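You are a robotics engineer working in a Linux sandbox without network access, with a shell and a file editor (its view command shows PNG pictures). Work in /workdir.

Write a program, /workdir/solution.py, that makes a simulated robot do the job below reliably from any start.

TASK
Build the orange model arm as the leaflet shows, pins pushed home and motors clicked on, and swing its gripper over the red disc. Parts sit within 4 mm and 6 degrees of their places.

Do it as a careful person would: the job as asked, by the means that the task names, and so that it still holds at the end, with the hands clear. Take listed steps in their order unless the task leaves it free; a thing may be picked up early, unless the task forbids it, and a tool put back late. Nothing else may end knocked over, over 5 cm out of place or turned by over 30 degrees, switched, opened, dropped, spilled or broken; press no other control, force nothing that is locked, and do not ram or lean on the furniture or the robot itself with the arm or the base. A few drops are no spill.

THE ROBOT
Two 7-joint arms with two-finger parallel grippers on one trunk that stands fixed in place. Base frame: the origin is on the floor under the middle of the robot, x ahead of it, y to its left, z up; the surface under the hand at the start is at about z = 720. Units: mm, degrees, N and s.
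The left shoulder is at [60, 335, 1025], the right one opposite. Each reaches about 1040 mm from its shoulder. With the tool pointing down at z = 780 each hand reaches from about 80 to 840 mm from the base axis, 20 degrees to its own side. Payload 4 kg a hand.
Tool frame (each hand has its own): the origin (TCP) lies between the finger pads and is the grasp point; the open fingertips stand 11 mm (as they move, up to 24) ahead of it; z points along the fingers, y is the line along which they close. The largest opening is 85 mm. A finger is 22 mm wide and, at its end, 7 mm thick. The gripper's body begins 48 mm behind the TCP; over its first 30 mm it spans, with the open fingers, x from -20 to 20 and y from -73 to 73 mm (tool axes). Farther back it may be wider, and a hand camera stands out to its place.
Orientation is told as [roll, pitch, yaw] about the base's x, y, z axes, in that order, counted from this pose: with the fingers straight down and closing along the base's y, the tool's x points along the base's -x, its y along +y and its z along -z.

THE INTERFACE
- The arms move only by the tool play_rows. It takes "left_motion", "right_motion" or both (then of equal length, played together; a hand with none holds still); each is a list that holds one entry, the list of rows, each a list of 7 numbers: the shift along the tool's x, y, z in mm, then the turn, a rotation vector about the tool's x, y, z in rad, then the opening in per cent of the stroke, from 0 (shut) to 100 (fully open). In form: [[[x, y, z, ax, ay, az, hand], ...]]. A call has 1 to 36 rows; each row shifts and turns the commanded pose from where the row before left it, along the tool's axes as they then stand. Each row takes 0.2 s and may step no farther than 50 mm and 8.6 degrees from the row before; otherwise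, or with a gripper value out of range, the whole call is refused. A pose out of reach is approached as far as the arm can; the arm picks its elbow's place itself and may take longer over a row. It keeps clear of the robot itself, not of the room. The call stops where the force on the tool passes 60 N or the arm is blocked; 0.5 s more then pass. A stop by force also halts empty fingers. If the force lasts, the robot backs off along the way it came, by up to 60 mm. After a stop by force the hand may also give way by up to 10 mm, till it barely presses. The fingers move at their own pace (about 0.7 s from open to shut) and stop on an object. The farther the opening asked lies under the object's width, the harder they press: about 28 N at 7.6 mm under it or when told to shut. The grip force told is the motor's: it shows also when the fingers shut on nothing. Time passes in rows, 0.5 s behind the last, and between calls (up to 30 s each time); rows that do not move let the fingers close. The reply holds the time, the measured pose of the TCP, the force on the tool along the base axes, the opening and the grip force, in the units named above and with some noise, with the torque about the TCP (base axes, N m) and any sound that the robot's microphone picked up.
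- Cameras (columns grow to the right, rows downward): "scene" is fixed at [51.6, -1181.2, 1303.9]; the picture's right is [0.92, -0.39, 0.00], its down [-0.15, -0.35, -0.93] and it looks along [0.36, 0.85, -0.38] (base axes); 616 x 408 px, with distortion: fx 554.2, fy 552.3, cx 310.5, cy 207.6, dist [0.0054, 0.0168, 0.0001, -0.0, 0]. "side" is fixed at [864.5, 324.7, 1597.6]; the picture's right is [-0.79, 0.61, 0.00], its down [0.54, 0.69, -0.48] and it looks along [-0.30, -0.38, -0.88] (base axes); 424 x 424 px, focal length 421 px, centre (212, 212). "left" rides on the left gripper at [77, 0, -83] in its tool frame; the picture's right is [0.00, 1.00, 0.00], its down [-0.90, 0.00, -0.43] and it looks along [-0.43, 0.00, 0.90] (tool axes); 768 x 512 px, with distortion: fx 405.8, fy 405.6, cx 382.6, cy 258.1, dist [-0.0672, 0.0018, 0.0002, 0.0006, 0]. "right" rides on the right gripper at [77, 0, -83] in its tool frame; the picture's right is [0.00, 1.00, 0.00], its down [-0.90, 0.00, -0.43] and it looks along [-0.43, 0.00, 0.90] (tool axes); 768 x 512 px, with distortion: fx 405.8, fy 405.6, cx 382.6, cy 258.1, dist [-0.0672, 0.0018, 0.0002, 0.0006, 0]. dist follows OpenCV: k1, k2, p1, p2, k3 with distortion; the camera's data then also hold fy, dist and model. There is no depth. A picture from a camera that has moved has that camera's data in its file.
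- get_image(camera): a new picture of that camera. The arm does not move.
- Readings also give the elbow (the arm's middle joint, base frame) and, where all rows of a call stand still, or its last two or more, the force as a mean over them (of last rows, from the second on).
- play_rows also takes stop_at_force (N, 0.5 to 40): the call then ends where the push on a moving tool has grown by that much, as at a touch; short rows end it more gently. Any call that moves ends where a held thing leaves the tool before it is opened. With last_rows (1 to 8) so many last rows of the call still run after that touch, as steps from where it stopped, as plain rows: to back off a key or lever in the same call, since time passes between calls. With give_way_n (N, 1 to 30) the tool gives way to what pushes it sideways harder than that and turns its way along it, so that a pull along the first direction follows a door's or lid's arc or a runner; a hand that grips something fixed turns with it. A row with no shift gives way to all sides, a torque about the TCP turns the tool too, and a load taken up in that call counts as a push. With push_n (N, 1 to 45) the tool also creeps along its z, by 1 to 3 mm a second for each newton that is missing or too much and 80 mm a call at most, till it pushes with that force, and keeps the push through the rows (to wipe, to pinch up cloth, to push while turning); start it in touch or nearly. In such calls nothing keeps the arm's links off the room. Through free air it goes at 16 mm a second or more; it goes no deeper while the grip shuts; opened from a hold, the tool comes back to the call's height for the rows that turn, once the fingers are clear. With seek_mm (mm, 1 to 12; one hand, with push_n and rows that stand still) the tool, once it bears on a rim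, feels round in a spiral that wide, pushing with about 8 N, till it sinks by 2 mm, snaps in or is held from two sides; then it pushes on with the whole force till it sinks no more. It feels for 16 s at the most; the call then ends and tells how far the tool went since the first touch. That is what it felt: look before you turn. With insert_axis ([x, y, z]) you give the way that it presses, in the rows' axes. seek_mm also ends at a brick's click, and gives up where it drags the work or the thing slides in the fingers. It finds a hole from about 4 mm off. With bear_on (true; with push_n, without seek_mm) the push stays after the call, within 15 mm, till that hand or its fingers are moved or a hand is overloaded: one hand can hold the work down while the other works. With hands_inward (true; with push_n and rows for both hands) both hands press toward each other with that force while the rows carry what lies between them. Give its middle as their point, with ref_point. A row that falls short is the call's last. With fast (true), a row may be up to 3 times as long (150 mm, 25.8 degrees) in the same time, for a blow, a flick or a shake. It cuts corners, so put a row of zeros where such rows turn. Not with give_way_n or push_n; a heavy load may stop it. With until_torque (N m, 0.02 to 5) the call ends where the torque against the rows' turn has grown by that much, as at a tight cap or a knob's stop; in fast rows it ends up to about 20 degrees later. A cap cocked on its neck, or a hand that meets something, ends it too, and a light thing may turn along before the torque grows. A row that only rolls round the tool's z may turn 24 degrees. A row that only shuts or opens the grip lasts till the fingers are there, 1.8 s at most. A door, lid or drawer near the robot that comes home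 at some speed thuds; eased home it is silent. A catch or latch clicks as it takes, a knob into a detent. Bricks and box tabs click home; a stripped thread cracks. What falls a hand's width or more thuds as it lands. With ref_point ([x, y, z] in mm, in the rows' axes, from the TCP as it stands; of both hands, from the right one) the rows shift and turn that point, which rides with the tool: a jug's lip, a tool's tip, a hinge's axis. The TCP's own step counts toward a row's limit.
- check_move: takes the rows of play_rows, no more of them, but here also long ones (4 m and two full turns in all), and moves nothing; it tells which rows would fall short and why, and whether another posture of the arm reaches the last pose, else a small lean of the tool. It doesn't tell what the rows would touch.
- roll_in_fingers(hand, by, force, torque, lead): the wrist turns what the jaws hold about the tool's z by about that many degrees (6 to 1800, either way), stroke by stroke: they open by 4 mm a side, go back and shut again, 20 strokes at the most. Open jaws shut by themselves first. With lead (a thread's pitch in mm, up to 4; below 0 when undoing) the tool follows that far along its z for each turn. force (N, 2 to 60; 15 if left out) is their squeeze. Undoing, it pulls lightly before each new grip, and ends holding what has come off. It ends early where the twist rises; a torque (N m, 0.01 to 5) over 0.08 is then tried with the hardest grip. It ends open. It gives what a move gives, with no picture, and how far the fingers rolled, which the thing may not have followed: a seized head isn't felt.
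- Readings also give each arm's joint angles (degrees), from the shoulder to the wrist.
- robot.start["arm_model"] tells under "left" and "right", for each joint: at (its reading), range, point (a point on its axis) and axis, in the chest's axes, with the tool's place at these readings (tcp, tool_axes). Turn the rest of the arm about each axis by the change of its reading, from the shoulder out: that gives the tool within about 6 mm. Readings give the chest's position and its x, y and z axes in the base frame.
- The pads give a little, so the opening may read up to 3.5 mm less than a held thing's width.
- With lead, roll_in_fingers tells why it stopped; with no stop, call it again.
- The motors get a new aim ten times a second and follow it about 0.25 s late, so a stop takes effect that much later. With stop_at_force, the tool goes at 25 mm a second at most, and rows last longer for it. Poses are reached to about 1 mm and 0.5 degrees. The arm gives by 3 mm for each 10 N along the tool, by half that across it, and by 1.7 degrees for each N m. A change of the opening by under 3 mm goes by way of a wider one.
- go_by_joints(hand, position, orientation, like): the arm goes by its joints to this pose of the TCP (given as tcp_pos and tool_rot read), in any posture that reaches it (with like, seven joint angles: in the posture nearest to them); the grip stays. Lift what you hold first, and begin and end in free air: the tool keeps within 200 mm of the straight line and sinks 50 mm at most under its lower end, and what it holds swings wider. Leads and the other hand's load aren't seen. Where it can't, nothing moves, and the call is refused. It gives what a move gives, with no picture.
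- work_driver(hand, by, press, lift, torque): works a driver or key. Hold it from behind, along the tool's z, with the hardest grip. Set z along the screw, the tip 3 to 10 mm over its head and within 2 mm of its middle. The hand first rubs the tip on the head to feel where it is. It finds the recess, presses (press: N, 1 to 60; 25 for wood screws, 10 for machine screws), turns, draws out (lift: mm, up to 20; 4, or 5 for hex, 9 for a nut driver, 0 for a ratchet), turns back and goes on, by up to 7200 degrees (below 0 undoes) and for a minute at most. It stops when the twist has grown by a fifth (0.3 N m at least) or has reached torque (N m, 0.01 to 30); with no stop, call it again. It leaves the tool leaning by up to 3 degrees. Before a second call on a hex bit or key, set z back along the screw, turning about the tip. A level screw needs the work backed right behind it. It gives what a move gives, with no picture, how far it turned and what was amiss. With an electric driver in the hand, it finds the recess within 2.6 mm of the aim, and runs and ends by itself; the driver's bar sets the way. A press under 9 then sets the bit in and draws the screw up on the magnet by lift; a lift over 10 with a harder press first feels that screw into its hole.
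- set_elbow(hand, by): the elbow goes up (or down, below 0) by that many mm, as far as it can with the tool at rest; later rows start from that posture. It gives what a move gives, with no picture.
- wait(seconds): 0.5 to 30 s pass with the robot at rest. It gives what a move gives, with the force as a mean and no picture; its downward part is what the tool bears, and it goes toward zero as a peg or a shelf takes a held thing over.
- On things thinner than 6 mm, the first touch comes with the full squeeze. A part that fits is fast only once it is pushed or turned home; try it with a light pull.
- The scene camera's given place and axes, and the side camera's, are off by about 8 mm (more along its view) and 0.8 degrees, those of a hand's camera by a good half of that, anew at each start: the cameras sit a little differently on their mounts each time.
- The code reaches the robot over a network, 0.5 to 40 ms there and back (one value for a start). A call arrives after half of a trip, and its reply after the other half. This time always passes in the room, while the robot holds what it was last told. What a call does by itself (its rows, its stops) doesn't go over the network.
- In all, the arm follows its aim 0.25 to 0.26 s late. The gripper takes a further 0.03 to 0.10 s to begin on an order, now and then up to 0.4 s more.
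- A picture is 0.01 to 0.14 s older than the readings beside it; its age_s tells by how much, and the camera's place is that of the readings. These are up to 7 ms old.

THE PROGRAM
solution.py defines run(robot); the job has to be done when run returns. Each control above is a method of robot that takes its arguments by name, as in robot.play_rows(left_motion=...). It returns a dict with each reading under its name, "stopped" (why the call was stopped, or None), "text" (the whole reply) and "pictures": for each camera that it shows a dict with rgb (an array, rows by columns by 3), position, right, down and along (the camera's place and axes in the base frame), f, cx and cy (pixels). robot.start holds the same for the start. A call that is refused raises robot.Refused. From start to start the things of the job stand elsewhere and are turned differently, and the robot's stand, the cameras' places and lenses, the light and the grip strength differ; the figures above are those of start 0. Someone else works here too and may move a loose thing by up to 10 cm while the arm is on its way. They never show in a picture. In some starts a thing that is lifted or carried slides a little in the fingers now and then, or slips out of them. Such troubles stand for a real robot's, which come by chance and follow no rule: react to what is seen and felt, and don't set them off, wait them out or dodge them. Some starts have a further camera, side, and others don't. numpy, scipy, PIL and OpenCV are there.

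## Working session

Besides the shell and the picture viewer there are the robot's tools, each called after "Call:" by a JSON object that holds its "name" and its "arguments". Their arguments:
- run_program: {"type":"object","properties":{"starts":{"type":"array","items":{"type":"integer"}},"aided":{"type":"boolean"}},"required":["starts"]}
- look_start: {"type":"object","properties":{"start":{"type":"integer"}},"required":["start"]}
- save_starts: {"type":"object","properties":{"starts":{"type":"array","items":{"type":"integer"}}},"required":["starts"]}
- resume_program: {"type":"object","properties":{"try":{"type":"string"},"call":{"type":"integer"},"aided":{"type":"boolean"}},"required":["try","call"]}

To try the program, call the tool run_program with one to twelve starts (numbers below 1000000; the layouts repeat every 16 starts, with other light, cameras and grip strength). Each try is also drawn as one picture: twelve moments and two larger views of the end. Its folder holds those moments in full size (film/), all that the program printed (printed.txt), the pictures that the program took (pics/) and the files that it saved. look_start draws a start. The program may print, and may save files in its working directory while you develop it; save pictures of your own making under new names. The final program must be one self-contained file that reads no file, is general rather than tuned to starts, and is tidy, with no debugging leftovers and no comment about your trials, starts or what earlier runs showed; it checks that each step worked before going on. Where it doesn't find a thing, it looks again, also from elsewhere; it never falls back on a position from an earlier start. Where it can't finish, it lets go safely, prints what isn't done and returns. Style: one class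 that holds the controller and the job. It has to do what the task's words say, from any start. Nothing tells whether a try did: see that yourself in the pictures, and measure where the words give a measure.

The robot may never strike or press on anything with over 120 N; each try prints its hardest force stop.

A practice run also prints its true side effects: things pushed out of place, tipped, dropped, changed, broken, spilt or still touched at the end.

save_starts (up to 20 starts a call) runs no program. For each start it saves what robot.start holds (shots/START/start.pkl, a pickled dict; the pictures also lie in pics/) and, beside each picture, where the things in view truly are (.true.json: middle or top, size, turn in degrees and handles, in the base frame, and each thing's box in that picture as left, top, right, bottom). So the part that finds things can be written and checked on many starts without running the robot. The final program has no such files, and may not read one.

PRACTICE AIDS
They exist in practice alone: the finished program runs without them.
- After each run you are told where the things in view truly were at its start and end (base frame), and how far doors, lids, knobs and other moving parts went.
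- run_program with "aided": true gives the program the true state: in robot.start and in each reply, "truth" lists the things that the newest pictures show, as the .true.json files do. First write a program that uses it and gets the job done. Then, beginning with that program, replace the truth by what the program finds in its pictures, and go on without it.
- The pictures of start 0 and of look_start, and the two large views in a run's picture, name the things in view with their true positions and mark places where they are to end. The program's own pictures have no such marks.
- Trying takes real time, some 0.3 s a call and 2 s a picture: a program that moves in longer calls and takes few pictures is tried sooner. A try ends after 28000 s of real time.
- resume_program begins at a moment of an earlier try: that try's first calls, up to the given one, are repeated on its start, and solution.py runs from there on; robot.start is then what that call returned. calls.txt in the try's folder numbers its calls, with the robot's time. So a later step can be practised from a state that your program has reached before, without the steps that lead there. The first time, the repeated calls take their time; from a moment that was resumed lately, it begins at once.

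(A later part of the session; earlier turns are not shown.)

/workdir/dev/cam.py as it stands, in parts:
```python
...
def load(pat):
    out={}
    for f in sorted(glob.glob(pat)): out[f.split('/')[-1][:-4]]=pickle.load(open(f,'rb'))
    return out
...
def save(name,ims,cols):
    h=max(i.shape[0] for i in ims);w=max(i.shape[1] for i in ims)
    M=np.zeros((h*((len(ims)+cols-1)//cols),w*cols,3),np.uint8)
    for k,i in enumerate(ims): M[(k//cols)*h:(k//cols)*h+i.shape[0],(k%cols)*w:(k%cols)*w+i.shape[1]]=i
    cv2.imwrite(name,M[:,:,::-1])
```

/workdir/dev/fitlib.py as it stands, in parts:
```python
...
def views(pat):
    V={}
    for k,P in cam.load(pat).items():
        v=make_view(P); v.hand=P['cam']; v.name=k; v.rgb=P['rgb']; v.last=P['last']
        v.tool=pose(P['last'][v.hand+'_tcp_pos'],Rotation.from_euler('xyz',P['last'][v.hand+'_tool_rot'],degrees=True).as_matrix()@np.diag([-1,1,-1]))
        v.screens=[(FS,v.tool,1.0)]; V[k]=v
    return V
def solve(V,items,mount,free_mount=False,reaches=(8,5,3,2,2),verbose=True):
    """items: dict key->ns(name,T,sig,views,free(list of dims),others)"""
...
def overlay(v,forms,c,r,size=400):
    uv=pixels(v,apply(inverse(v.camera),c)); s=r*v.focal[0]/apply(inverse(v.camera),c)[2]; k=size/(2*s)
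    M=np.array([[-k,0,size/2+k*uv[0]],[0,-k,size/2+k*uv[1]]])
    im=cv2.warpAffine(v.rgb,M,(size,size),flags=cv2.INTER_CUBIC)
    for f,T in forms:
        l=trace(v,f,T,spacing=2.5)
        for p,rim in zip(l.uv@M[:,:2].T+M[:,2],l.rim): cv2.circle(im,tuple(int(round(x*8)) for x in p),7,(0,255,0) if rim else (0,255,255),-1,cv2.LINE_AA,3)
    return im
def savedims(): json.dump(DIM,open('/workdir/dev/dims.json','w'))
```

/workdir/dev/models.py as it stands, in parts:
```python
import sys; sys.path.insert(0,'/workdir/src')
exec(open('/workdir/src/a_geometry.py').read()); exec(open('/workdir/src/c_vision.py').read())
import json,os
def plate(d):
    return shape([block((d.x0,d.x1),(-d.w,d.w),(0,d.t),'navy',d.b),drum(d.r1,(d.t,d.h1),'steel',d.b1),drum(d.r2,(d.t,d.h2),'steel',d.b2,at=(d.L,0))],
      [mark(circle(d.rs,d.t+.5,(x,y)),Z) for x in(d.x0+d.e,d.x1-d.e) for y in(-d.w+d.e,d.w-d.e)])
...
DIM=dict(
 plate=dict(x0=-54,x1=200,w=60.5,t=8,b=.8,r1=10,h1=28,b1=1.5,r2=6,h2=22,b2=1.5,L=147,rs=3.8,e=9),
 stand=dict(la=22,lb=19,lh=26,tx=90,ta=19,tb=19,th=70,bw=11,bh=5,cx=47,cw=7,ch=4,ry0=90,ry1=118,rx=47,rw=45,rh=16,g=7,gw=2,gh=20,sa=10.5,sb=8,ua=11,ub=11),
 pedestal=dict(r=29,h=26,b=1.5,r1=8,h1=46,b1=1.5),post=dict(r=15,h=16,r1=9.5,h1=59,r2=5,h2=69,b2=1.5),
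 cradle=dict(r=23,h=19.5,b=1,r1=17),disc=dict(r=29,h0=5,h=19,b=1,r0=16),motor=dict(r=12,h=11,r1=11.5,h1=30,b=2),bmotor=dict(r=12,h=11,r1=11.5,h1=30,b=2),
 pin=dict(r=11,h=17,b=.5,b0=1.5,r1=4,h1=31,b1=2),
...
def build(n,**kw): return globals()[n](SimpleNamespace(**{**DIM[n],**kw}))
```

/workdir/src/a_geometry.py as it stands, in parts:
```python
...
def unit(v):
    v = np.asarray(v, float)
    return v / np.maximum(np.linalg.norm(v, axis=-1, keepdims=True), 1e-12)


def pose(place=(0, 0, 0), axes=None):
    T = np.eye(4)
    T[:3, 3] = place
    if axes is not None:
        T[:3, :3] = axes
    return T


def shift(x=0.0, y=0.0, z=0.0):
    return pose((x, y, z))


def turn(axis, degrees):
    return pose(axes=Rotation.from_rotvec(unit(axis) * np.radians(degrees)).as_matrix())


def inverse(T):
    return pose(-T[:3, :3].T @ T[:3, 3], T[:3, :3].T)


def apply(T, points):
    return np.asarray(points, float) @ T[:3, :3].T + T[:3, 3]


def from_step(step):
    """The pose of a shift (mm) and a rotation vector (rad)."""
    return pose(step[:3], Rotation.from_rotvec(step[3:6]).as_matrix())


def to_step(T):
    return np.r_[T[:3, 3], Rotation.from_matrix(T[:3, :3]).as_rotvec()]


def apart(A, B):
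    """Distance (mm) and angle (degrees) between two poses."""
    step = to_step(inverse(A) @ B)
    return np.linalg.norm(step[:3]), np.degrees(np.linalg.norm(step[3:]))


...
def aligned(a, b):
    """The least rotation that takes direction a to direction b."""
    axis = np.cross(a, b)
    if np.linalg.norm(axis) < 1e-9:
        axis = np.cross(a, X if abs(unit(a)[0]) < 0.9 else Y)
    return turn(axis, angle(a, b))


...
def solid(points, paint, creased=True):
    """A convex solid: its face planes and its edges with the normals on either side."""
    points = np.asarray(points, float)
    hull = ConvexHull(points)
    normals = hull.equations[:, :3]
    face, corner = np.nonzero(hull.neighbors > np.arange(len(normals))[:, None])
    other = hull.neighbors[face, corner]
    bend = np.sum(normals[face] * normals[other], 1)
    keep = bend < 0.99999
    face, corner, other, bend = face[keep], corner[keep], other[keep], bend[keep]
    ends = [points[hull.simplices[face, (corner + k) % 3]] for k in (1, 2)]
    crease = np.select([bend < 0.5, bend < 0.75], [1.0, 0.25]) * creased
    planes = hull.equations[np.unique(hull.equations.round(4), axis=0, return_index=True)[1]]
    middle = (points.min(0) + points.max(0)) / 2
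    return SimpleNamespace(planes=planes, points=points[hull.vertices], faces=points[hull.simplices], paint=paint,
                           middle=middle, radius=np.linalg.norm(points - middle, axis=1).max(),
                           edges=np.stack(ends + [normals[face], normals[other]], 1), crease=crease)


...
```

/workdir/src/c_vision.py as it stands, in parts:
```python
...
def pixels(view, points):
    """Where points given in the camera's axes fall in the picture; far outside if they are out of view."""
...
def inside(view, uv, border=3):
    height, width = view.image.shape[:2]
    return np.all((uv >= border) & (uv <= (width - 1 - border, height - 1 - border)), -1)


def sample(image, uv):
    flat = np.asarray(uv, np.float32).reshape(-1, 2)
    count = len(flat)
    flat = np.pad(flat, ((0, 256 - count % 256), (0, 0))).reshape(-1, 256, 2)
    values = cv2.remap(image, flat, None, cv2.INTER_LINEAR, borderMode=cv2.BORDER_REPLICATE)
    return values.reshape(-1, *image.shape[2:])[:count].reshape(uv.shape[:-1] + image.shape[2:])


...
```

```bash
cd /workdir/dev; cat > t4.py <<'E'
from fitlib import *
import pickle,time
np.set_printoptions(suppress=True,linewidth=150)
V=views('/workdir/runs/005_start0/*.pkl')
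mount,Tp=pickle.load(open('cal.pkl','rb'))
for v in V.values(): v.camera=v.told@mount[v.hand]
def seen(c,m=20,far=330):
    return [k for k,v in V.items() if inside(v,pixels(v,apply(inverse(v.camera),c)),m) and np.linalg.norm(v.camera[:3,3]-c)<far]
DIM['plate'].update(x0=-55,x1=195,w=60,t=10,L=145,e=10,h1=30,h2=24,r1=10,r2=6,b=1,b1=2,b2=1.5)
it=SimpleNamespace(name='plate',T=shift(575,10,720)@turn(Z,-90),sig=[10,10,3,.01,.01,.1],views=seen([575,-60,728],-50,500),free=[])
solve(V,{'plate':it},mount,True,(5,4,3,3,2,2,2))
it.free=list(DIM['plate'])
r,tag,w=solve(V,{'plate':it},mount,True,(3,2,2,2,2))
pickle.dump((mount,it.T),open('cal.pkl','wb')); savedims()
for k in it.views:
    if not k.startswith(('plate','stud')): continue
    i2=SimpleNamespace(name='plate',T=it.T.copy(),sig=[10,10,10,.1,.1,.1],views=[k],free=[]); r,tag,w=solve(V,{k:i2},mount,False,(3,2,2),False)
    s=to_step(inverse(it.T)@i2.T); print(k,s[:3].round(2),np.degrees(s[3:]).round(2),np.median(abs(r[w>.5])).round(2))
def at(x,y,yaw,off=(0,0,0)): return shift(x,y,720)@turn(Z,yaw)@shift(*off)
I=dict(pedestal=at(382,0,0),post=at(402,-77,0),cradle=at(429,-250,0),disc=at(586,-274,0),motor=at(451,17,0),bmotor=at(507,-258,0),
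 turret=at(437,197,-50,(8.5,0,0)),forearm=at(690,-289,-104,(-61,0,0)),gripper=at(711,-93,111),conduit=at(476,-407,-37),
 lower=shift(829,142,734)@turn(Z,159)@turn(X,90),stand=at(572,225,-90),pin=shift(659.5,215,737)@turn(Y,65))
ims=[]
for n,T in I.items():
    f=build(n); c=apply(T,f.middle); vs=sorted(seen(c),key=lambda k:(not k.startswith(n[:3]),np.linalg.norm(V[k].camera[:3,3]-c)))
    for k in vs[:2] if n in('turret','lower','stand','forearm','gripper','conduit') else vs[:1]: ims.append(overlay(V[k],[(f,T)],c,f.radius*1.1,330))
cam.save('/workdir/v/a.png',ims,5); pickle.dump(I,open('poses.pkl','wb'))
E
python3 t4.py
```

```text
left [ 1.76 -4.58  4.08] [-0.23  0.23  0.52]
right [-3.42  1.65 -4.55] [-0.13  0.15 -0.29]
plate [575.16  10.16 719.23] [ -0.14  -0.04 -89.9 ] med 0.27 inl 0.8 {}
left [ 1.71 -4.58  3.93] [-0.2   0.24  0.53]
right [-3.49  1.53 -4.56] [-0.13  0.14 -0.28]
plate [575.18  10.37 719.23] [ -0.04  -0.03 -89.91] med 0.27 inl 0.83 {'x0': -55.05, 'x1': 195.61, 'w': 60.24, 't': 9.96, 'b': 1.65, 'r1': 9.93, 'h1': 30.14, 'b1': 3.4, 'r2': 5.93, 'h2': 23.84, 'b2': 2.08, 'L': 145.23, 'rs': 3.8, 'e': 10.16}
plate_left_0 [ 0.13 -0.14  0.15] [-0.12  0.01  0.03] 0.1
plate_left_1 [ 0.14 -0.14 -0.42] [-0.06  0.02  0.06] 0.1
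plate_left_3 [-0.08  0.18 -0.33] [-0.12  0.04  0.  ] 0.12
plate_left_4 [-0.14 -0.09  0.22] [-0.32  0.19 -0.05] 0.06
plate_left_5 [0.13 0.08 0.26] [-0.1  -0.   -0.01] 0.12
plate_left_7 [-0.07 -0.03  0.02] [ 0.04 -0.05 -0.02] 0.13
stud_left_0 [-0.1   0.05  0.08] [0.   0.06 0.02] 0.17
stud_left_1 [-0.04 -0.03  0.02] [-0.08  0.01  0.07] 0.18
stud_left_2 [ 0.1   0.09 -0.05] [-0.02 -0.09 -0.07] 0.08
```

View /workdir/v/a.png

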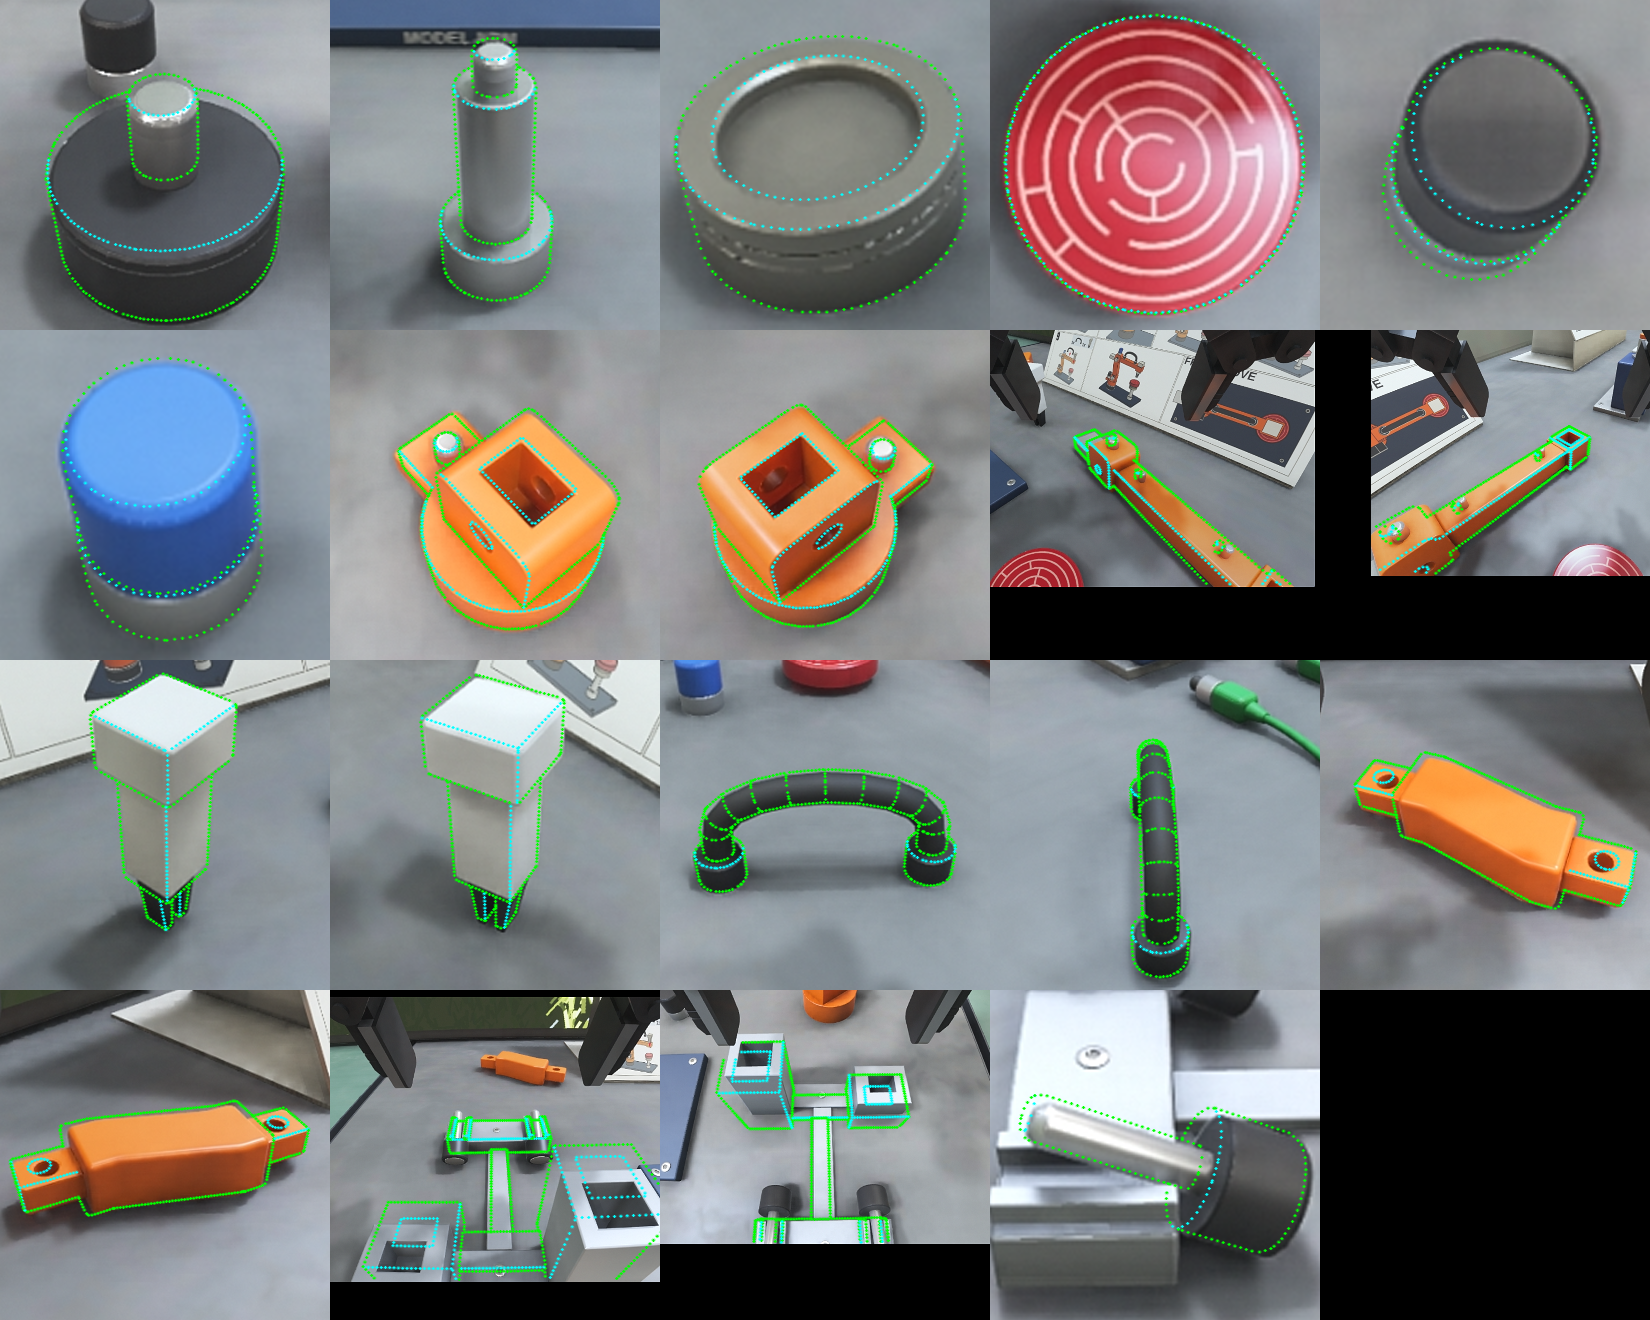

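```bash
cd /workdir/dev; python3 - <<'E'
import re
s=open('/workdir/src/a_geometry.py').read()
s=s.replace("    keep = bend < 0.99999\n","    keep = (bend < 0.99999) & (creased | (bend > 0.5))\n")
open('/workdir/src/a_geometry.py','w').write(s)
E
cat > t5.py <<'E'
from fitlib import *
import pickle,time
np.set_printoptions(suppress=True,linewidth=150)
V=views('/workdir/runs/005_start0/*.pkl')
mount,Tp=pickle.load(open('cal.pkl','rb')); I=pickle.load(open('poses.pkl','rb'))
for v in V.values(): v.camera=v.told@mount[v.hand]
def seen(c,m=20,far=300):
    return [k for k,v in V.items() if inside(v,pixels(v,apply(inverse(v.camera),c)),m) and np.linalg.norm(v.camera[:3,3]-c)<far]
I['stand']=shift(564,225,720)@turn(Z,-90); DIM['stand'].update(ry0=98,ry1=126,th=68)
DIM['lower'].update(h=39,a=15,o=7.5)
items={}
for n,T in I.items():
    f=build(n); T=shift(z=-.6)@T
    sig=[5,5,.01,1e-4,1e-4,.05]
    if n=='lower': sig=[5,.01,5,1e-4,.05,1e-4]
    if n=='pin': sig=[5,5,5,.1,.1,.01]
    items[n]=SimpleNamespace(name=n,T=T,sig=sig,views=seen(apply(T,f.middle),-40 if n in('forearm','stand') else 10),free=[])
for n,it in items.items():
    it.others=[(build(m),o.T) for m,o in items.items() if m!=n and np.linalg.norm(o.T[:3,3]-it.T[:3,3])<160]
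    solve(V,{n:it},mount,False,(8,6,4),False)
    it.free=[p for p in DIM[n] if (n,p) not in {('disc','r0'),('stand','gw')}]
    solve(V,{n:it},mount,False,(6,5,4,3,3,2,2))
savedims(); pickle.dump(items,open('items.pkl','wb'))
ims=[]
for n,it in items.items():
    f=build(n); T=it.T; c=apply(T,f.middle); vs=sorted(seen(c),key=lambda k:(not k.startswith(n[:3]),np.linalg.norm(V[k].camera[:3,3]-c)))
    if n in('lower','conduit','pin','cradle'): ims.append(overlay(V[vs[0]],[(f,T)],c,f.radius*1.05,400))
    if n=='stand': ims+=[overlay(V[k],[(f,T)],np.array(c),r,400) for k,c,r in(('sock_left_6',[570,180,745],75),('pins_left_5',[670,180,740],60))]
    if n=='forearm': ims+=[overlay(V[k],[(f,T)],np.array(c),r,400) for k,c,r in(('foreA_right_2',[668,-378,740],45),('foreB_right_1',[705,-225,740],62))]
cam.save('/workdir/v/a.png',ims,4)
E
time python3 t5.py
```

```text
pedestal [381.25  -0.48 719.39] [0.   0.   0.64] med 0.4 inl 0.74 {'r': 28.96, 'h': 23.11, 'b': 0.54, 'r1': 7.82, 'h1': 46.14, 'b1': 2.81}
post [401.69 -76.93 719.4 ] [-0.   -0.   -5.11] med 0.34 inl 0.77 {'r': 14.98, 'h': 15.2, 'r1': 8.92, 'h1': 59.82, 'r2': 5.0, 'h2': 68.73, 'b2': 1.87}
cradle [ 428.59 -250.34  719.4 ] [ 0.    0.   -4.18] med 0.43 inl 0.76 {'r': 22.75, 'h': 19.35, 'b': -0.01, 'r1': 17.52}
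disc [ 585.91 -274.21  719.4 ] [ 0.    0.   -3.73] med 0.38 inl 0.82 {'r': 29.05, 'h0': 6.5, 'h': 18.21, 'b': 0.38}
motor [449.65  16.97 719.4 ] [-0.   -0.   -1.69] med 0.36 inl 0.71 {'r': 11.99, 'h': 10.98, 'r1': 11.9, 'h1': 30.1, 'b': 2.52}
bmotor [ 506.56 -258.12  719.4 ] [ 0.   -0.   -1.41] med 0.36 inl 0.73 {'r': 11.81, 'h': 11.05, 'r1': 11.81, 'h1': 30.26, 'b': 2.44}
turret [442.05 189.97 719.39] [  0.     0.   -50.49] med 0.29 inl 0.82 {'r': 29.04, 'h': 23.45, 'x0': -14.79, 'x1': 22.78, 'h1': 55.28, 'b': 5.04, 'w': 15.89, 'tx': -46.11, 'tw': 14.11, 'tz0': 11.89, 'tz1': 23.25, 'tb': 1.85, 'sr': 4.71, 'sh': 30.02, 'sx': -32.49, 'cx': 4.03, 'sa': 10.48, 'sb': 7.51, 'pr': 4.96, 'pz': 42.75}
forearm [ 703.43 -233.18  719.39] [   0.     -0.   -103.53] med 0.45 inl 0.73 {'a': 19.41, 'h': 35.62, 'b': 7.31, 'b0': 2.92, 'w': 15.73, 'cx': -57.51, 'cw': 14.4, 'cz0': 0.95, 'cz1': 16.33, 'cb': 2.13, 'L': 155.67, 'ea': 16.58, 'eb': 15.71, 'bw': 12.33, 'bz0': 6.06, 'bz1': 25.19, 'bb': 2.28, 'ez0': 0.35, 'ez1': 25.79, 'ebv': 0.07, 'sr': 4.5, 'sh': 44.49, 'gr': 0.21, 'gh': 32.28, 'g1': 37.1, 'g2': 115.26, 'sa': 10.59, 'sb': 9.51, 'pr': 4.55, 'pz': 13.4}
gripper [710.87 -93.51 719.4 ] [  0.     0.   111.14] med 0.43 inl 0.73 {'a': 13.94, 'b': 12.97, 'z2': 62.9, 'h': 80.01, 'bv': 1.54, 'sa': 10.05, 'sb': 9.11, 'z1': 22.43, 'sbv': 1.15, 'f0': 2.06, 'f1': 4.89, 'f2': 8.88, 'fw': 4.85}
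conduit [ 475.3  -407.06  719.4 ] [ -0.    -0.   -36.67] med 0.34 inl 0.7 {'r': 8.72, 'h': 12.06, 'L': 38.95, 'z0': 20.18, 'e': 19.93, 't': 5.4}
lower [828.08 142.16 733.4 ] [ 90.    -0.   159.58] med 0.31 inl 0.84 {'w': 13.65, 'b': 3.17, 'a': 16.17, 'o': 7.2, 'k': 24.33, 'h': 37.57, 'ta': 9.78, 'tb': 6.32, 'L1': 63.32, 'L2': 62.84, 'tbv': -0.01, 'pr': 5.07, 'p1': 50.65, 'p2': 50.49}
stand [560.08 229.2  719.4 ] [  0.     0.01 -89.91] med 0.44 inl 0.71 {'la': 21.1, 'lb': 17.99, 'lh': 23.62, 'tx': 94.01, 'ta': 17.92, 'tb': 17.06, 'th': 67.79, 'bw': 11.74, 'bh': 3.13, 'cx': 49.12, 'cw': 7.75, 'ch': 3.34, 'ry0': 100.42, 'ry1': 130.05, 'rx': 49.11, 'rw': 46.15, 'rh': 16.19, 'g': 6.83, 'gh': 18.48, 'sa': 10.01, 'sb': 7.96, 'ua': 11.18, 'ub': 10.17}
pin [657.93 215.4  735.56] [ 0.2  65.14  0.56] med 0.44 inl 0.7 {'r': 10.95, 'h': 16.79, 'b': 1.04, 'b0': 2.11, 'r1': 3.99, 'h1': 31.39, 'b1': 1.87}
real	2m25.899s
user	2m28.451s
sys	0m1.823s
```

View /workdir/v/a.png

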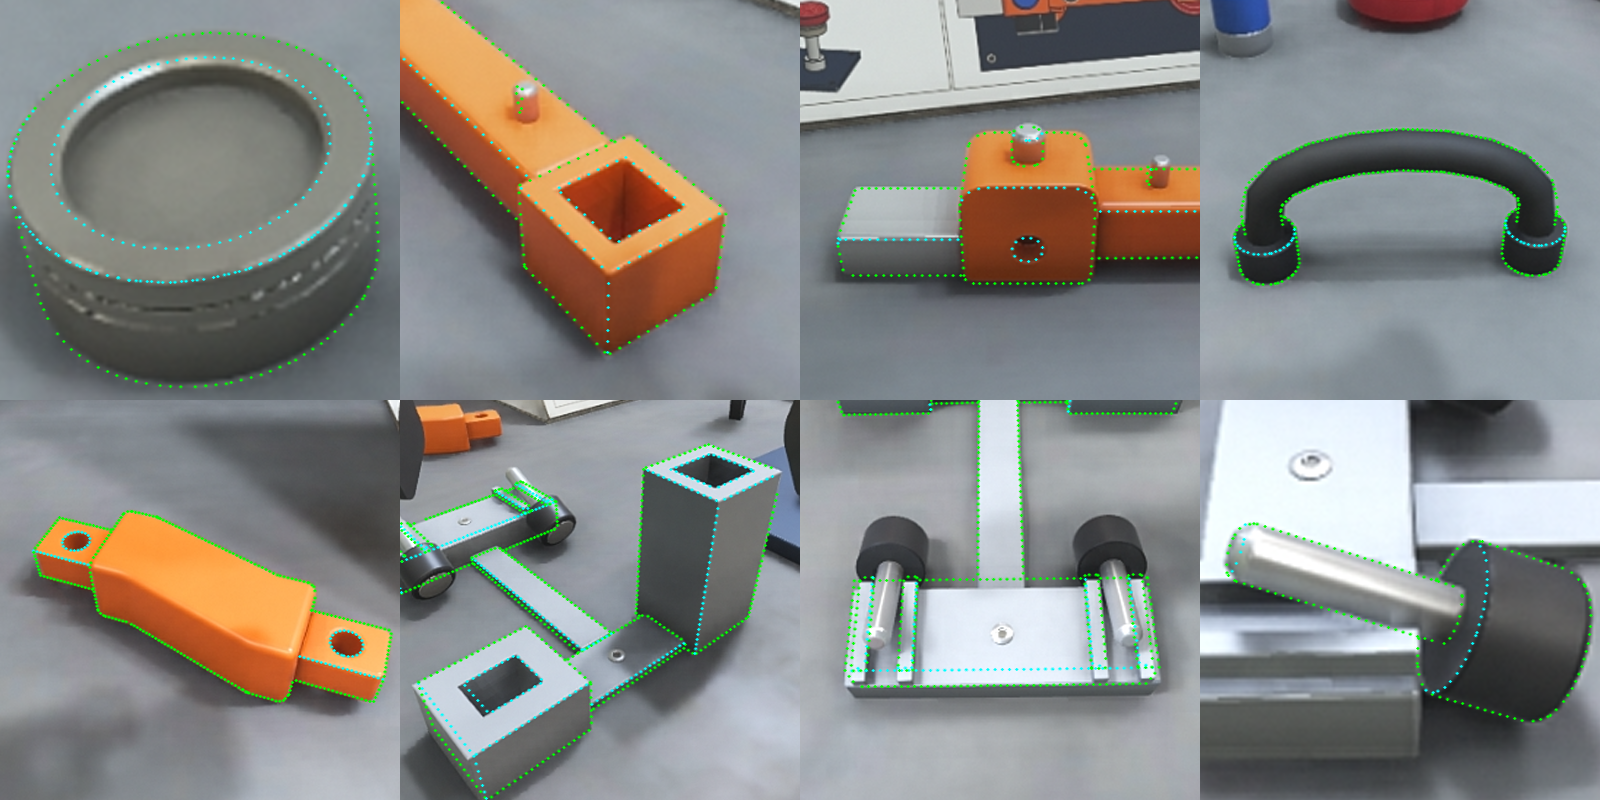

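```bash
cd /workdir
cat > src/b_arm.py <<'E'


# ---------------------------------------------------------------- the robot's arms

DOWN = np.diag([-1.0, 1.0, -1.0])
SIDE = {"left": 1, "right": -1}
CAMERA = pose((77, 0, -83), np.array([Y, unit((-0.903, 0, -0.43)), unit((-0.43, 0, 0.903))]).T)
SWIVELS = np.radians(np.arange(-30, 76, 7.5))


def from_angles(place, angles):
    return pose(place, Rotation.from_euler("xyz", angles, degrees=True).as_matrix() @ DOWN)


def to_angles(T):
    return Rotation.from_matrix(T[:3, :3] @ DOWN).as_euler("xyz", degrees=True)


def measure_arm(start, hand):
    """Shoulder, link lengths and joint ranges of an arm."""
    model = start["arm_model"][hand]
    point = np.array(model["point"])
    return SimpleNamespace(side=SIDE[hand], limits=np.array(model["range"]),
                           shoulder=np.array(start["chest position"]) + point[1] @ np.array(start["chest axes"]),
                           upper=np.linalg.norm(point[3] - point[1]), fore=np.linalg.norm(point[5] - point[3]),
                           hand=np.linalg.norm(model["tcp"] - point[5]))


def postures(arm, poses):
    """For each tool pose and each swivel of the elbow: joint angles, elbow, and degrees left to the nearest limit."""
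    poses = np.reshape(poses, (-1, 1, 4, 4))
    mirror = np.array([1, arm.side, 1])
    tool_x, tool_z = poses[..., :3, 0] * mirror, poses[..., :3, 2] * mirror
    wrist = (poses[..., :3, 3] - arm.shoulder) * mirror - arm.hand * tool_z
    span = np.linalg.norm(wrist, axis=-1, keepdims=True)
    ahead = wrist / span
    out = unit(np.cross(Z, ahead))
    along = np.minimum((span ** 2 + arm.upper ** 2 - arm.fore ** 2) / (2 * span), arm.upper - 1e-3)
    elbow = along * ahead + np.sqrt(np.maximum(arm.upper ** 2 - along ** 2, 0)) * (
        np.cos(SWIVELS)[:, None] * np.cross(ahead, out) + np.sin(SWIVELS)[:, None] * out)
    link, across, angles = Z, Y, []
    for following in (unit(elbow), unit(wrist - elbow), tool_z):
        hinge = unit(np.cross(link, following))
        angles.append(np.arctan2(np.sum(np.cross(across, hinge) * link, -1), np.sum(across * hinge, -1)))
        angles.append(np.arccos(np.clip(np.sum(link * following, -1), -1, 1)))
        link, across = following, hinge
    hinge = np.cross(tool_x, tool_z)
    angles.append(np.arctan2(np.sum(np.cross(across, hinge) * link, -1), np.sum(across * hinge, -1)))
    joints = np.degrees(np.stack(angles, -1)) * (-1, 1, 1, 1, 1, 1, 1)
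    room = np.minimum(joints - arm.limits[:, 0], arm.limits[:, 1] - joints).min(-1)
    room = np.minimum(room, (arm.upper + arm.fore - 6 - span[..., 0]) / 2)
    room = np.minimum(room, np.minimum(joints[..., 5], joints[..., 1] + 8) - 6)
    return SimpleNamespace(joints=joints, elbow=elbow * mirror + arm.shoulder, room=room)


def between(A, B, count, long_way=False):
    """Poses from A (left out) to B: the tool's axis tips the short way while the tool rolls about it."""
    tip = to_step(aligned(A[:3, 2], B[:3, 2]))
    roll = to_step(inverse(from_step(tip) @ pose(axes=A[:3, :3])) @ pose(axes=B[:3, :3]))[5]
    roll -= 2 * np.pi * np.sign(roll) * long_way
    parts = np.arange(1, count + 1)[:, None] / count
    poses = np.tile(np.eye(4), (count, 1, 1))
    poses[:, :3, :3] = (Rotation.from_rotvec(parts * tip[3:]).as_matrix() @ A[:3, :3]
                        @ Rotation.from_rotvec(parts * roll * Z).as_matrix())
    poses[:, :3, 3] = A[:3, 3] + parts * (B[:3, 3] - A[:3, 3])
    return poses
E
cat > dev/lib2.py <<'E'

import pickle,time
class Dev:
    def __init__(s,robot):
        s.r=robot; s.last=robot.start; s.n=0; s.g={h:100. for h in SIDE}
        s.arm={h:measure_arm(robot.start,h) for h in SIDE} if 'arm_model' in robot.start else None
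        s.aim={h:s.tool(h) for h in SIDE}
    def tool(s,h): return from_angles(s.last[h+'_tcp_pos'],s.last[h+'_tool_rot'])
    def show(s,tag,h):
        L=s.last
        extra=[l for l in L['text'].split('\n') if not any(l.startswith(k) for k in('time','left_','right_','chest')) and 'joints allow' not in l]
        e=s.tool(h)[:3,3]-s.aim[h][:3,3]
        print(f"{L['time']:.0f} {tag} {h[0]}",L[h+'_tcp_pos'],L[h+'_tool_rot'],'e',e.round(1).tolist(),'F',np.round(L.get(h+'_mean force',L[h+'_force']),1).tolist(),'M',L[h+'_moment'],'w',L[h+'_grip_width'],L[h+'_gripper_force'],extra or '')
    def play(s,h,poses,g=None,hold=0,tag='play',**kw):
        g=s.g[h] if g is None else g; s.g[h]=g
        poses=list(poses); poses=poses+[poses[-1] if poses else s.aim[h]]*hold
        for i in range(0,len(poses),36):
            P=[s.aim[h]]+poses[i:i+36]
            rows=[[float(x) for x in to_step(inverse(a)@b)]+[g] for a,b in zip(P,P[1:])]
            s.last=s.r.play_rows(**{h+'_motion':[rows]},**kw); s.aim[h]=P[-1]
            if s.last['stopped'] or 'out of reach' in s.last['text'] or 'push_n' in kw or 'give_way_n' in kw:
                s.show(tag,h); s.aim[h]=s.tool(h); return s.last
        if tag: s.show(tag,h)
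        return s.last
    def line(s,h,T,step=35,ang=7,long_way=False):
        d,a=apart(s.aim[h],T); a=360-a if long_way else a
        n=int(max(1,np.ceil(d/step),np.ceil(a*1.15/ang))); return list(between(s.aim[h],T,n,long_way))
    def move(s,h,T,step=35,ang=7,tag='move',**kw): return s.play(h,s.line(h,T,step,ang),tag=tag,**kw)
    def travel(s,h,T,z=None,**kw):
        """lift to z, cross (right way round), lower"""
        if z is not None:
            A=s.aim[h].copy()
            if A[2,3]<z-1: A[2,3]=z; s.move(h,A,tag='')
        B=T.copy(); B[2,3]=max(B[2,3],z or 0)
        best=None
        for lw in(False,True):
            P=s.line(h,B,long_way=lw); q=postures(s.arm[h],[s.aim[h]]+P); j=q.joints[:,6,6]
            sc=np.abs(np.diff(j)).max()
            if best is None or (sc<60 and best[0]>60): best=(sc,P)
        s.play(h,best[1]+(list(between(B,T,int(np.ceil((B[2,3]-T[2,3])/25)))) if B[2,3]>T[2,3]+.1 else []),tag='travel',**kw)
        q=postures(s.arm[h],s.aim[h]); k=np.abs(q.joints[0]-s.last[h+'_joint angles']).max(1).argmin()
        print('     q',s.last[h+'_joint angles'],'swivel',np.degrees(SWIVELS[k]).round(),'err',np.abs(q.joints[0,k]-s.last[h+'_joint angles']).max().round(),'room',q.room[0,k].round())
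    def go(s,h,T):
        q=postures(s.arm[h],T); k=(np.minimum(q.room[0],25)-.3*np.abs(np.degrees(SWIVELS)-20)).argmax()
        s.last=s.r.go_by_joints(hand=h,position=[float(x) for x in T[:3,3]],orientation=[float(x) for x in to_angles(T)],like=[float(x) for x in q.joints[0,k]])
        s.aim[h]=T; s.show(f'go room {q.room[0,k]:.0f} dq {np.abs(q.joints[0,k]-s.last[h+"_joint angles"]).max():.0f}',h)
    def wait(s,h,t=.5,tag='wait'): s.last=s.r.wait(seconds=t); tag and s.show(tag,h)
    def pic(s,cam,name=None):
        L=s.r.get_image(camera=cam)
        P=dict(L['pictures'][cam]); P['last']={k:v for k,v in s.last.items() if k not in('pictures',)}; P['cam']=cam
        pickle.dump(P,open(f'{name or "p%03d"%s.n}.pkl','wb')); s.n+=1
        return P
    def lookpose(s,h,eye,target):
        a=unit(np.array(target,float)-eye); c=[pose(eye)@aligned(Z,a)@turn(Z,r)@inverse(CAMERA) for r in range(0,360,15)]
        q=postures(s.arm[h],c); sc=np.minimum(q.room[:,4:10].max(1),20)+np.array([T[2,3]+-310*T[2,2] for T in c])*.02
        return c[sc.argmax()]
E
cat src/a_geometry.py src/b_arm.py dev/lib2.py > solution.py; cat >> solution.py <<'E'
def run(robot):
    d=Dev(robot)
    h='right'
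    d.travel(h,from_angles((480,-150,900),(0,0,0)))
    for k in range(4): d.wait(h)
    for k in range(3): d.move(h,shift(.3,0,0)@d.aim[h],hold=3)
    for k in range(2): d.move(h,shift(-.5,.5,0)@d.aim[h],hold=3)
    d.move(h,shift(0,0,-40)@d.aim[h],step=10); d.wait(h); d.wait(h)
    d.move(h,shift(0,0,40)@d.aim[h],step=40); d.wait(h); d.wait(h)
    d.move('left',shift(0,100,0)@d.aim['left'])
    d.go('left',d.lookpose('left',np.array([480,130,1000.]),(480,-150,1000))); d.wait('left',1)
    for yaw in (0,-45,-90,-135,-180,-270):
        d.travel(h,from_angles((480,-150,900),(0,0,yaw))); d.wait(h,1); d.pic('left',f'hand_{-yaw}')
    d.travel(h,from_angles((480,-150,900),(0,0,-90)))
    for g in (100,66,33,0):
        d.play(h,[],g=g,hold=6); d.pic('left',f'open_{g}'); d.pic('right',f'own_{g}')
    d.travel(h,from_angles((480,-150,900),(0,0,0))); d.wait(h,1); d.pic('left',f'shut_0')
    d.travel('left',from_angles((400,350,1000),(0,0,90)))
    for p,a in (((600,-300,900),(0,-20,-30)),((575,10,900),(0,0,-90)),((400,-400,850),(0,0,-200)),((575,10,950),(0,-30,0)),((750,-300,850),(0,20,-180)),((450,-100,850),(0,0,-270)),((575,10,950),(0,45,-180)),((480,-150,900),(0,0,0))):
        d.travel(h,from_angles(p,a),hold=2)
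E
```

```text
(no output)
```

Call:
{"name": "run_program", "arguments": {"starts": [0]}}

```text
start 0: the program ran to its end; ended at 122 s after 62 calls; force stops 0; side effects: none; picture: runs/006_start0/film.png
truly, at the start (base frame, mm): disc post middle [402.0, -77.0, 754.0], turned -27.0 degrees; disc cradle middle [429.0, -250.0, 730.0], turned 20.0 degrees; model disc middle [586.0, -274.0, 729.0], turned -32.0 degrees; arm pedestal middle [382.0, 0.0, 743.0], turned -17.0 degrees; arm turret middle [437.0, 197.0, 748.0], turned -50.0 degrees; lower arm middle [829.0, 142.0, 734.0], turned 159.0 degrees; joint pin middle [666.0, 215.0, 740.0], turned -90.0 degrees; forearm middle [690.0, -289.0, 742.0], turned -104.0 degrees; joint pin middle [665.0, 145.0, 739.0], turned -90.0 degrees; model gripper middle [711.0, -93.0, 760.0], turned 111.0 degrees; cable conduit middle [476.0, -407.0, 743.0], turned -37.0 degrees; model motor middle [451.0, 17.0, 735.0], turned 142.0 degrees; model motor middle [507.0, -258.0, 735.0], turned -147.0 degrees; green plug middle [550.0, -518.0, 728.0], turned -90.0 degrees; green lead middle [443.0, -555.0, 723.0]; model arm leaflet middle [898.0, -174.0, 853.0], turned -90.0 degrees
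truly, at the end (base frame, mm): disc post middle [402.0, -77.0, 754.0], turned -27.0 degrees; disc cradle middle [429.0, -250.0, 730.0], turned 20.0 degrees; model disc middle [586.0, -274.0, 729.0], turned -32.0 degrees; arm pedestal middle [382.0, 0.0, 743.0], turned -17.0 degrees; arm turret middle [437.0, 197.0, 748.0], turned -50.0 degrees; lower arm middle [829.0, 142.0, 734.0], turned 159.0 degrees; joint pin middle [666.0, 215.0, 740.0], turned -90.0 degrees; forearm middle [690.0, -289.0, 742.0], turned -104.0 degrees; joint pin middle [665.0, 145.0, 739.0], turned -90.0 degrees; model gripper middle [711.0, -93.0, 760.0], turned 111.0 degrees; cable conduit middle [476.0, -407.0, 743.0], turned -37.0 degrees; model motor middle [451.0, 17.0, 735.0], turned 142.0 degrees; model motor middle [507.0, -258.0, 735.0], turned -147.0 degrees; green plug middle [550.0, -518.0, 728.0], turned -90.0 degrees; model arm leaflet middle [898.0, -174.0, 853.0], turned -90.0 degrees; planet gear middle [556.0, 660.0, 736.0], turned -90.0 degrees
.3, 0.1] F [-0.1, 0.1, -0.0] M [-0.02, 0.01, 0.04] w 56.0 0.1 
68 play r [480.0, -150.3, 900.1] [0.0, -0.1, -90.0] e [0.0, -0.3, 0.1] F [0.1, 0.1, 0.1] M [-0.01, 0.03, -0.01] w 28.0 0.1 
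70 play r [480.0, -150.3, 900.1] [0.0, -0.1, -90.0] e [0.0, -0.3, 0.1] F [-0.0, 0.1, -0.0] M [0.01, -0.01, 0.01] w 0.0 21.7 
74 travel r [480.4, -150.3, 900.3] [0.1, 0.1, -0.1] e [0.4, -0.3, 0.3] F [0.1, 0.8, 0.4] M [0.0, 0.0, -0.01] w 0.0 20.8 
     q [-9.5, 39.8, -53.0, 95.8, 35.1, 62.6, 125.9] swivel 30.0 err 3.0 room 39.0
75 wait r [480.5, -150.3, 900.4] [0.1, 0.1, -0.1] e [0.5, -0.3, 0.4] F [0.0, 0.2, 0.0] M [0.02, -0.04, 0.01] w 0.0 21.0 
82 travel l [399.3, 350.2, 999.9] [0.2, 0.2, 89.6] e [-0.7, 0.2, -0.1] F [-0.1, 0.1, -0.3] M [0.01, -0.01, 0.0] w 85.1 0.1 
     q [-52.8, 15.8, -60.7, 105.9, 14.8, 67.1, 77.5] swivel 15.0 err 3.0 room 15.0
84 travel r [600.0, -301.3, 898.3] [-0.2, -19.9, -29.9] e [0.0, -1.3, -1.7] F [0.3, -0.1, 0.1] M [0.02, -0.03, 0.01] w 0.0 21.0 
     q [-12.7, 35.4, -35.3, 97.9, 48.4, 47.6, 102.7] swivel 22.0 err 3.0 room 37.0
87 travel r [575.3, 10.0, 900.0] [-0.1, 0.1, -90.0] e [0.3, 0.0, 0.0] F [0.2, 0.6, -0.1] M [-0.02, 0.01, 0.01] w 0.0 21.5 
     q [21.4, 52.1, -28.9, 57.4, 23.1, 75.5, 43.7] swivel 22.0 err 1.0 room 41.0
92 travel r [401.1, -399.6, 852.0] [0.2, 0.0, 160.0] e [1.1, 0.4, 2.0] F [-0.1, -0.5, -0.3] M [0.02, 0.0, -0.02] w 0.0 21.2 
     q [-12.5, 22.5, -1.1, 120.9, 1.0, 36.7, -9.4] swivel 0.0 err 2.0 room 24.0
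99 travel r [576.0, 9.9, 951.3] [0.1, -29.8, -0.3] e [1.0, -0.1, 1.3] F [0.0, 0.3, 0.2] M [-0.02, -0.02, 0.01] w 0.0 21.2 
     q [20.7, 38.1, -37.7, 87.0, 58.3, 54.2, 98.3] swivel 22.0 err 1.0 room 39.0
106 travel r [749.6, -301.2, 850.1] [0.1, 19.8, -179.9] e [-0.4, -1.2, 0.1] F [0.1, -0.1, -0.3] M [-0.02, 0.01, 0.01] w 0.0 21.4 
     q [-1.5, 49.1, -8.5, 72.1, 11.8, 39.8, -10.7] swivel 7.0 err 2.0 room 34.0
110 travel r [450.2, -101.3, 850.9] [0.3, 0.0, 90.1] e [0.2, -1.3, 0.9] F [-0.6, 0.2, -0.1] M [0.0, 0.02, 0.02] w 0.0 21.1 
     q [40.6, 33.0, 15.5, 101.7, -11.6, 47.0, -109.4] swivel -7.0 err 3.0 room 36.0
115 travel r [576.5, 9.3, 950.3] [0.1, 44.8, -180.0] e [1.5, -0.7, 0.3] F [0.2, 0.1, 0.3] M [0.04, -0.02, 0.03] w 0.0 21.6 
     q [69.6, 33.9, 31.4, 101.8, 43.2, 21.6, -84.5] swivel -15.0 err 6.0 room 18.0
122 travel r [480.2, -150.3, 900.0] [0.2, 0.1, -0.1] e [0.2, -0.3, 0.0] F [-0.2, 0.1, -0.3] M [0.0, 0.02, -0.03] w 0.0 21.3 
     q [-7.7, 38.2, -49.2, 95.9, 32.1, 61.0, 128.5] swivel 30.0 err 1.0 room 39.0
```

```bash
cd /workdir; head -22 runs/006_start0/printed.txt | cut -c1-110;  tail -18 runs/006_start0/printed.txt | cut -c1-120 | head -6
```

```text
1 travel r [479.2, -151.0, 898.3] [-0.1, 0.0, 0.0] e [-0.8, -1.0, -1.7] F [-0.1, 0.0, -0.5] M [-0.02, -0.03, 0
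     q [-9.5, 40.0, -53.2, 96.2, 35.6, 62.4, 125.4] swivel 30.0 err 4.0 room 39.0
2 wait r [479.4, -151.4, 899.0] [0.0, -0.1, 0.0] e [-0.6, -1.4, -1.0] F [-0.1, -0.1, -0.2] M [0.01, 0.03, 0.02
4 wait r [479.4, -151.4, 898.9] [0.0, -0.1, 0.0] e [-0.6, -1.4, -1.1] F [0.0, 0.2, 0.1] M [0.01, 0.0, 0.01] w 
4 wait r [479.4, -151.4, 898.9] [0.0, -0.1, 0.0] e [-0.6, -1.4, -1.1] F [0.1, -0.2, 0.1] M [-0.01, -0.03, -0.0
6 wait r [479.4, -151.4, 898.9] [0.0, -0.1, 0.0] e [-0.6, -1.4, -1.1] F [-0.0, -0.1, 0.1] M [0.0, -0.01, 0.03]
7 move r [480.1, -150.3, 899.2] [0.0, -0.1, 0.0] e [-0.2, -0.3, -0.8] F [0.0, -0.0, -0.0] M [0.0, 0.03, 0.02] 
8 move r [480.2, -150.3, 899.3] [0.0, -0.1, 0.0] e [-0.4, -0.3, -0.7] F [-0.0, -0.1, 0.2] M [-0.01, 0.01, 0.01
10 move r [480.2, -150.3, 899.3] [0.0, -0.1, 0.0] e [-0.7, -0.3, -0.7] F [-0.1, -0.2, 0.3] M [-0.03, 0.0, 0.0]
11 move r [480.2, -150.3, 899.3] [0.0, -0.1, 0.0] e [-0.2, -0.8, -0.7] F [0.2, -0.1, 0.1] M [-0.02, 0.01, -0.0
12 move r [479.8, -149.1, 900.4] [0.0, -0.1, 0.0] e [-0.1, -0.1, 0.4] F [-0.1, 0.0, 0.0] M [0.02, 0.0, -0.02] 
14 move r [479.1, -150.3, 860.3] [0.0, 0.0, 0.0] e [-0.8, -1.3, 0.3] F [0.1, 0.7, -0.8] M [-0.01, 0.01, -0.01]
15 wait r [479.0, -150.4, 860.8] [0.0, -0.1, 0.0] e [-0.9, -1.4, 0.8] F [-0.0, 0.0, 0.0] M [0.01, 0.0, 0.01] w
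16 wait r [479.0, -150.4, 860.7] [0.0, -0.1, 0.0] e [-0.9, -1.4, 0.7] F [0.3, 0.3, 0.0] M [-0.01, -0.01, -0.03
16 move r [478.7, -149.8, 901.5] [0.1, -0.2, 0.0] e [-1.2, -0.8, 1.5] F [-0.7, 1.1, -0.3] M [-0.02, 0.02, 0.0]
17 wait r [478.6, -150.1, 901.0] [0.0, -0.1, 0.0] e [-1.3, -1.1, 1.0] F [-0.0, 0.2, -0.2] M [-0.02, 0.0, -0.01
18 wait r [478.6, -150.1, 901.1] [0.0, -0.1, 0.0] e [-1.3, -1.1, 1.1] F [-0.2, 0.2, 0.1] M [0.06, -0.03, 0.03]
20 move l [519.0, 260.2, 1021.4] [-0.2, 0.0, 0.0] e [-0.2, -0.8, -0.6] F [0.0, -0.1, -0.3] M [0.01, -0.02, 0.0
31 go room 36 dq 1 l [480.3, 22.3, 1033.7] [0.2, -64.5, -90.0] e [0.3, 0.3, -0.1] F [-0.1, -0.3, 0.2] M [-0.02
33 wait l [480.1, 22.2, 1033.6] [0.2, -64.5, -90.0] e [0.1, 0.2, -0.2] F [-0.1, 0.0, 0.1] M [0.02, 0.0, -0.04]
33 travel r [479.7, -150.4, 901.0] [0.0, -0.1, 0.0] e [-0.3, -0.4, 1.0] F [1.2, 0.6, 1.1] M [0.01, -0.02, 0.03
     q [-9.6, 39.7, -53.4, 96.0, 35.3, 62.6, 125.7] swivel 30.0 err 3.0 room 39.0
82 travel l [399.3, 350.2, 999.9] [0.2, 0.2, 89.6] e [-0.7, 0.2, -0.1] F [-0.1, 0.1, -0.3] M [0.01, -0.01, 0.0] w 85.1 0
     q [-52.8, 15.8, -60.7, 105.9, 14.8, 67.1, 77.5] swivel 15.0 err 3.0 room 15.0
84 travel r [600.0, -301.3, 898.3] [-0.2, -19.9, -29.9] e [0.0, -1.3, -1.7] F [0.3, -0.1, 0.1] M [0.02, -0.03, 0.01] w 0
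     q [-12.7, 35.4, -35.3, 97.9, 48.4, 47.6, 102.7] swivel 22.0 err 3.0 room 37.0
87 travel r [575.3, 10.0, 900.0] [-0.1, 0.1, -90.0] e [0.3, 0.0, 0.0] F [0.2, 0.6, -0.1] M [-0.02, 0.01, 0.01] w 0.0 21.
     q [21.4, 52.1, -28.9, 57.4, 23.1, 75.5, 43.7] swivel 22.0 err 1.0 room 41.0
```

```bash
cd /workdir/dev; cat > t6.py <<'E'
from fitlib import *
import pickle
V=views('/workdir/runs/006_start0/*.pkl')
mount,Tp=pickle.load(open('cal.pkl','rb'))
for v in V.values(): v.camera=v.told@mount[v.hand]
DOWN=np.diag([-1,1,-1.])
def ortho(v,ax,k=2.2,off=0):
    T=pose(v.last['right_tcp_pos'],Rotation.from_euler('xyz',v.last['right_tool_rot'],degrees=True).as_matrix()@DOWN)
    a,z=np.meshgrid(np.arange(-120,120,1/k),np.arange(-260,35,1/k))
    P=np.stack([a,0*a+off,z] if ax=='x' else [0*a+off,a,z],-1)
    im=sample(v.rgb,pixels(v,apply(inverse(v.camera)@T,P))).copy()
    im=(255*(im/255.)**.6).astype(np.uint8)
    for g in range(-120,121,20):
        cv2.line(im,(int((g+120)*k),0),(int((g+120)*k),1000),(0,200,0) if g else (255,0,0),1); cv2.putText(im,str(g),(int((g+120)*k)+1,10),0,.35,(255,0,255))
    for g in range(-260,35,20):
        cv2.line(im,(0,int((g+260)*k)),(1000,int((g+260)*k)),(0,200,0) if g else (255,0,0),1); cv2.putText(im,str(g),(1,int((g+260)*k)-2),0,.35,(255,0,255))
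    return im
cam.save('/workdir/v/a.png',[ortho(V['hand_0'],'x'),ortho(V['hand_90'],'y'),ortho(V['hand_270'],'y'),ortho(V['open_33'],'y'),ortho(V['open_0'],'y'),ortho(V['shut_0'],'x')],3)
E
python3 t6.py
```

```text
(no output)
```

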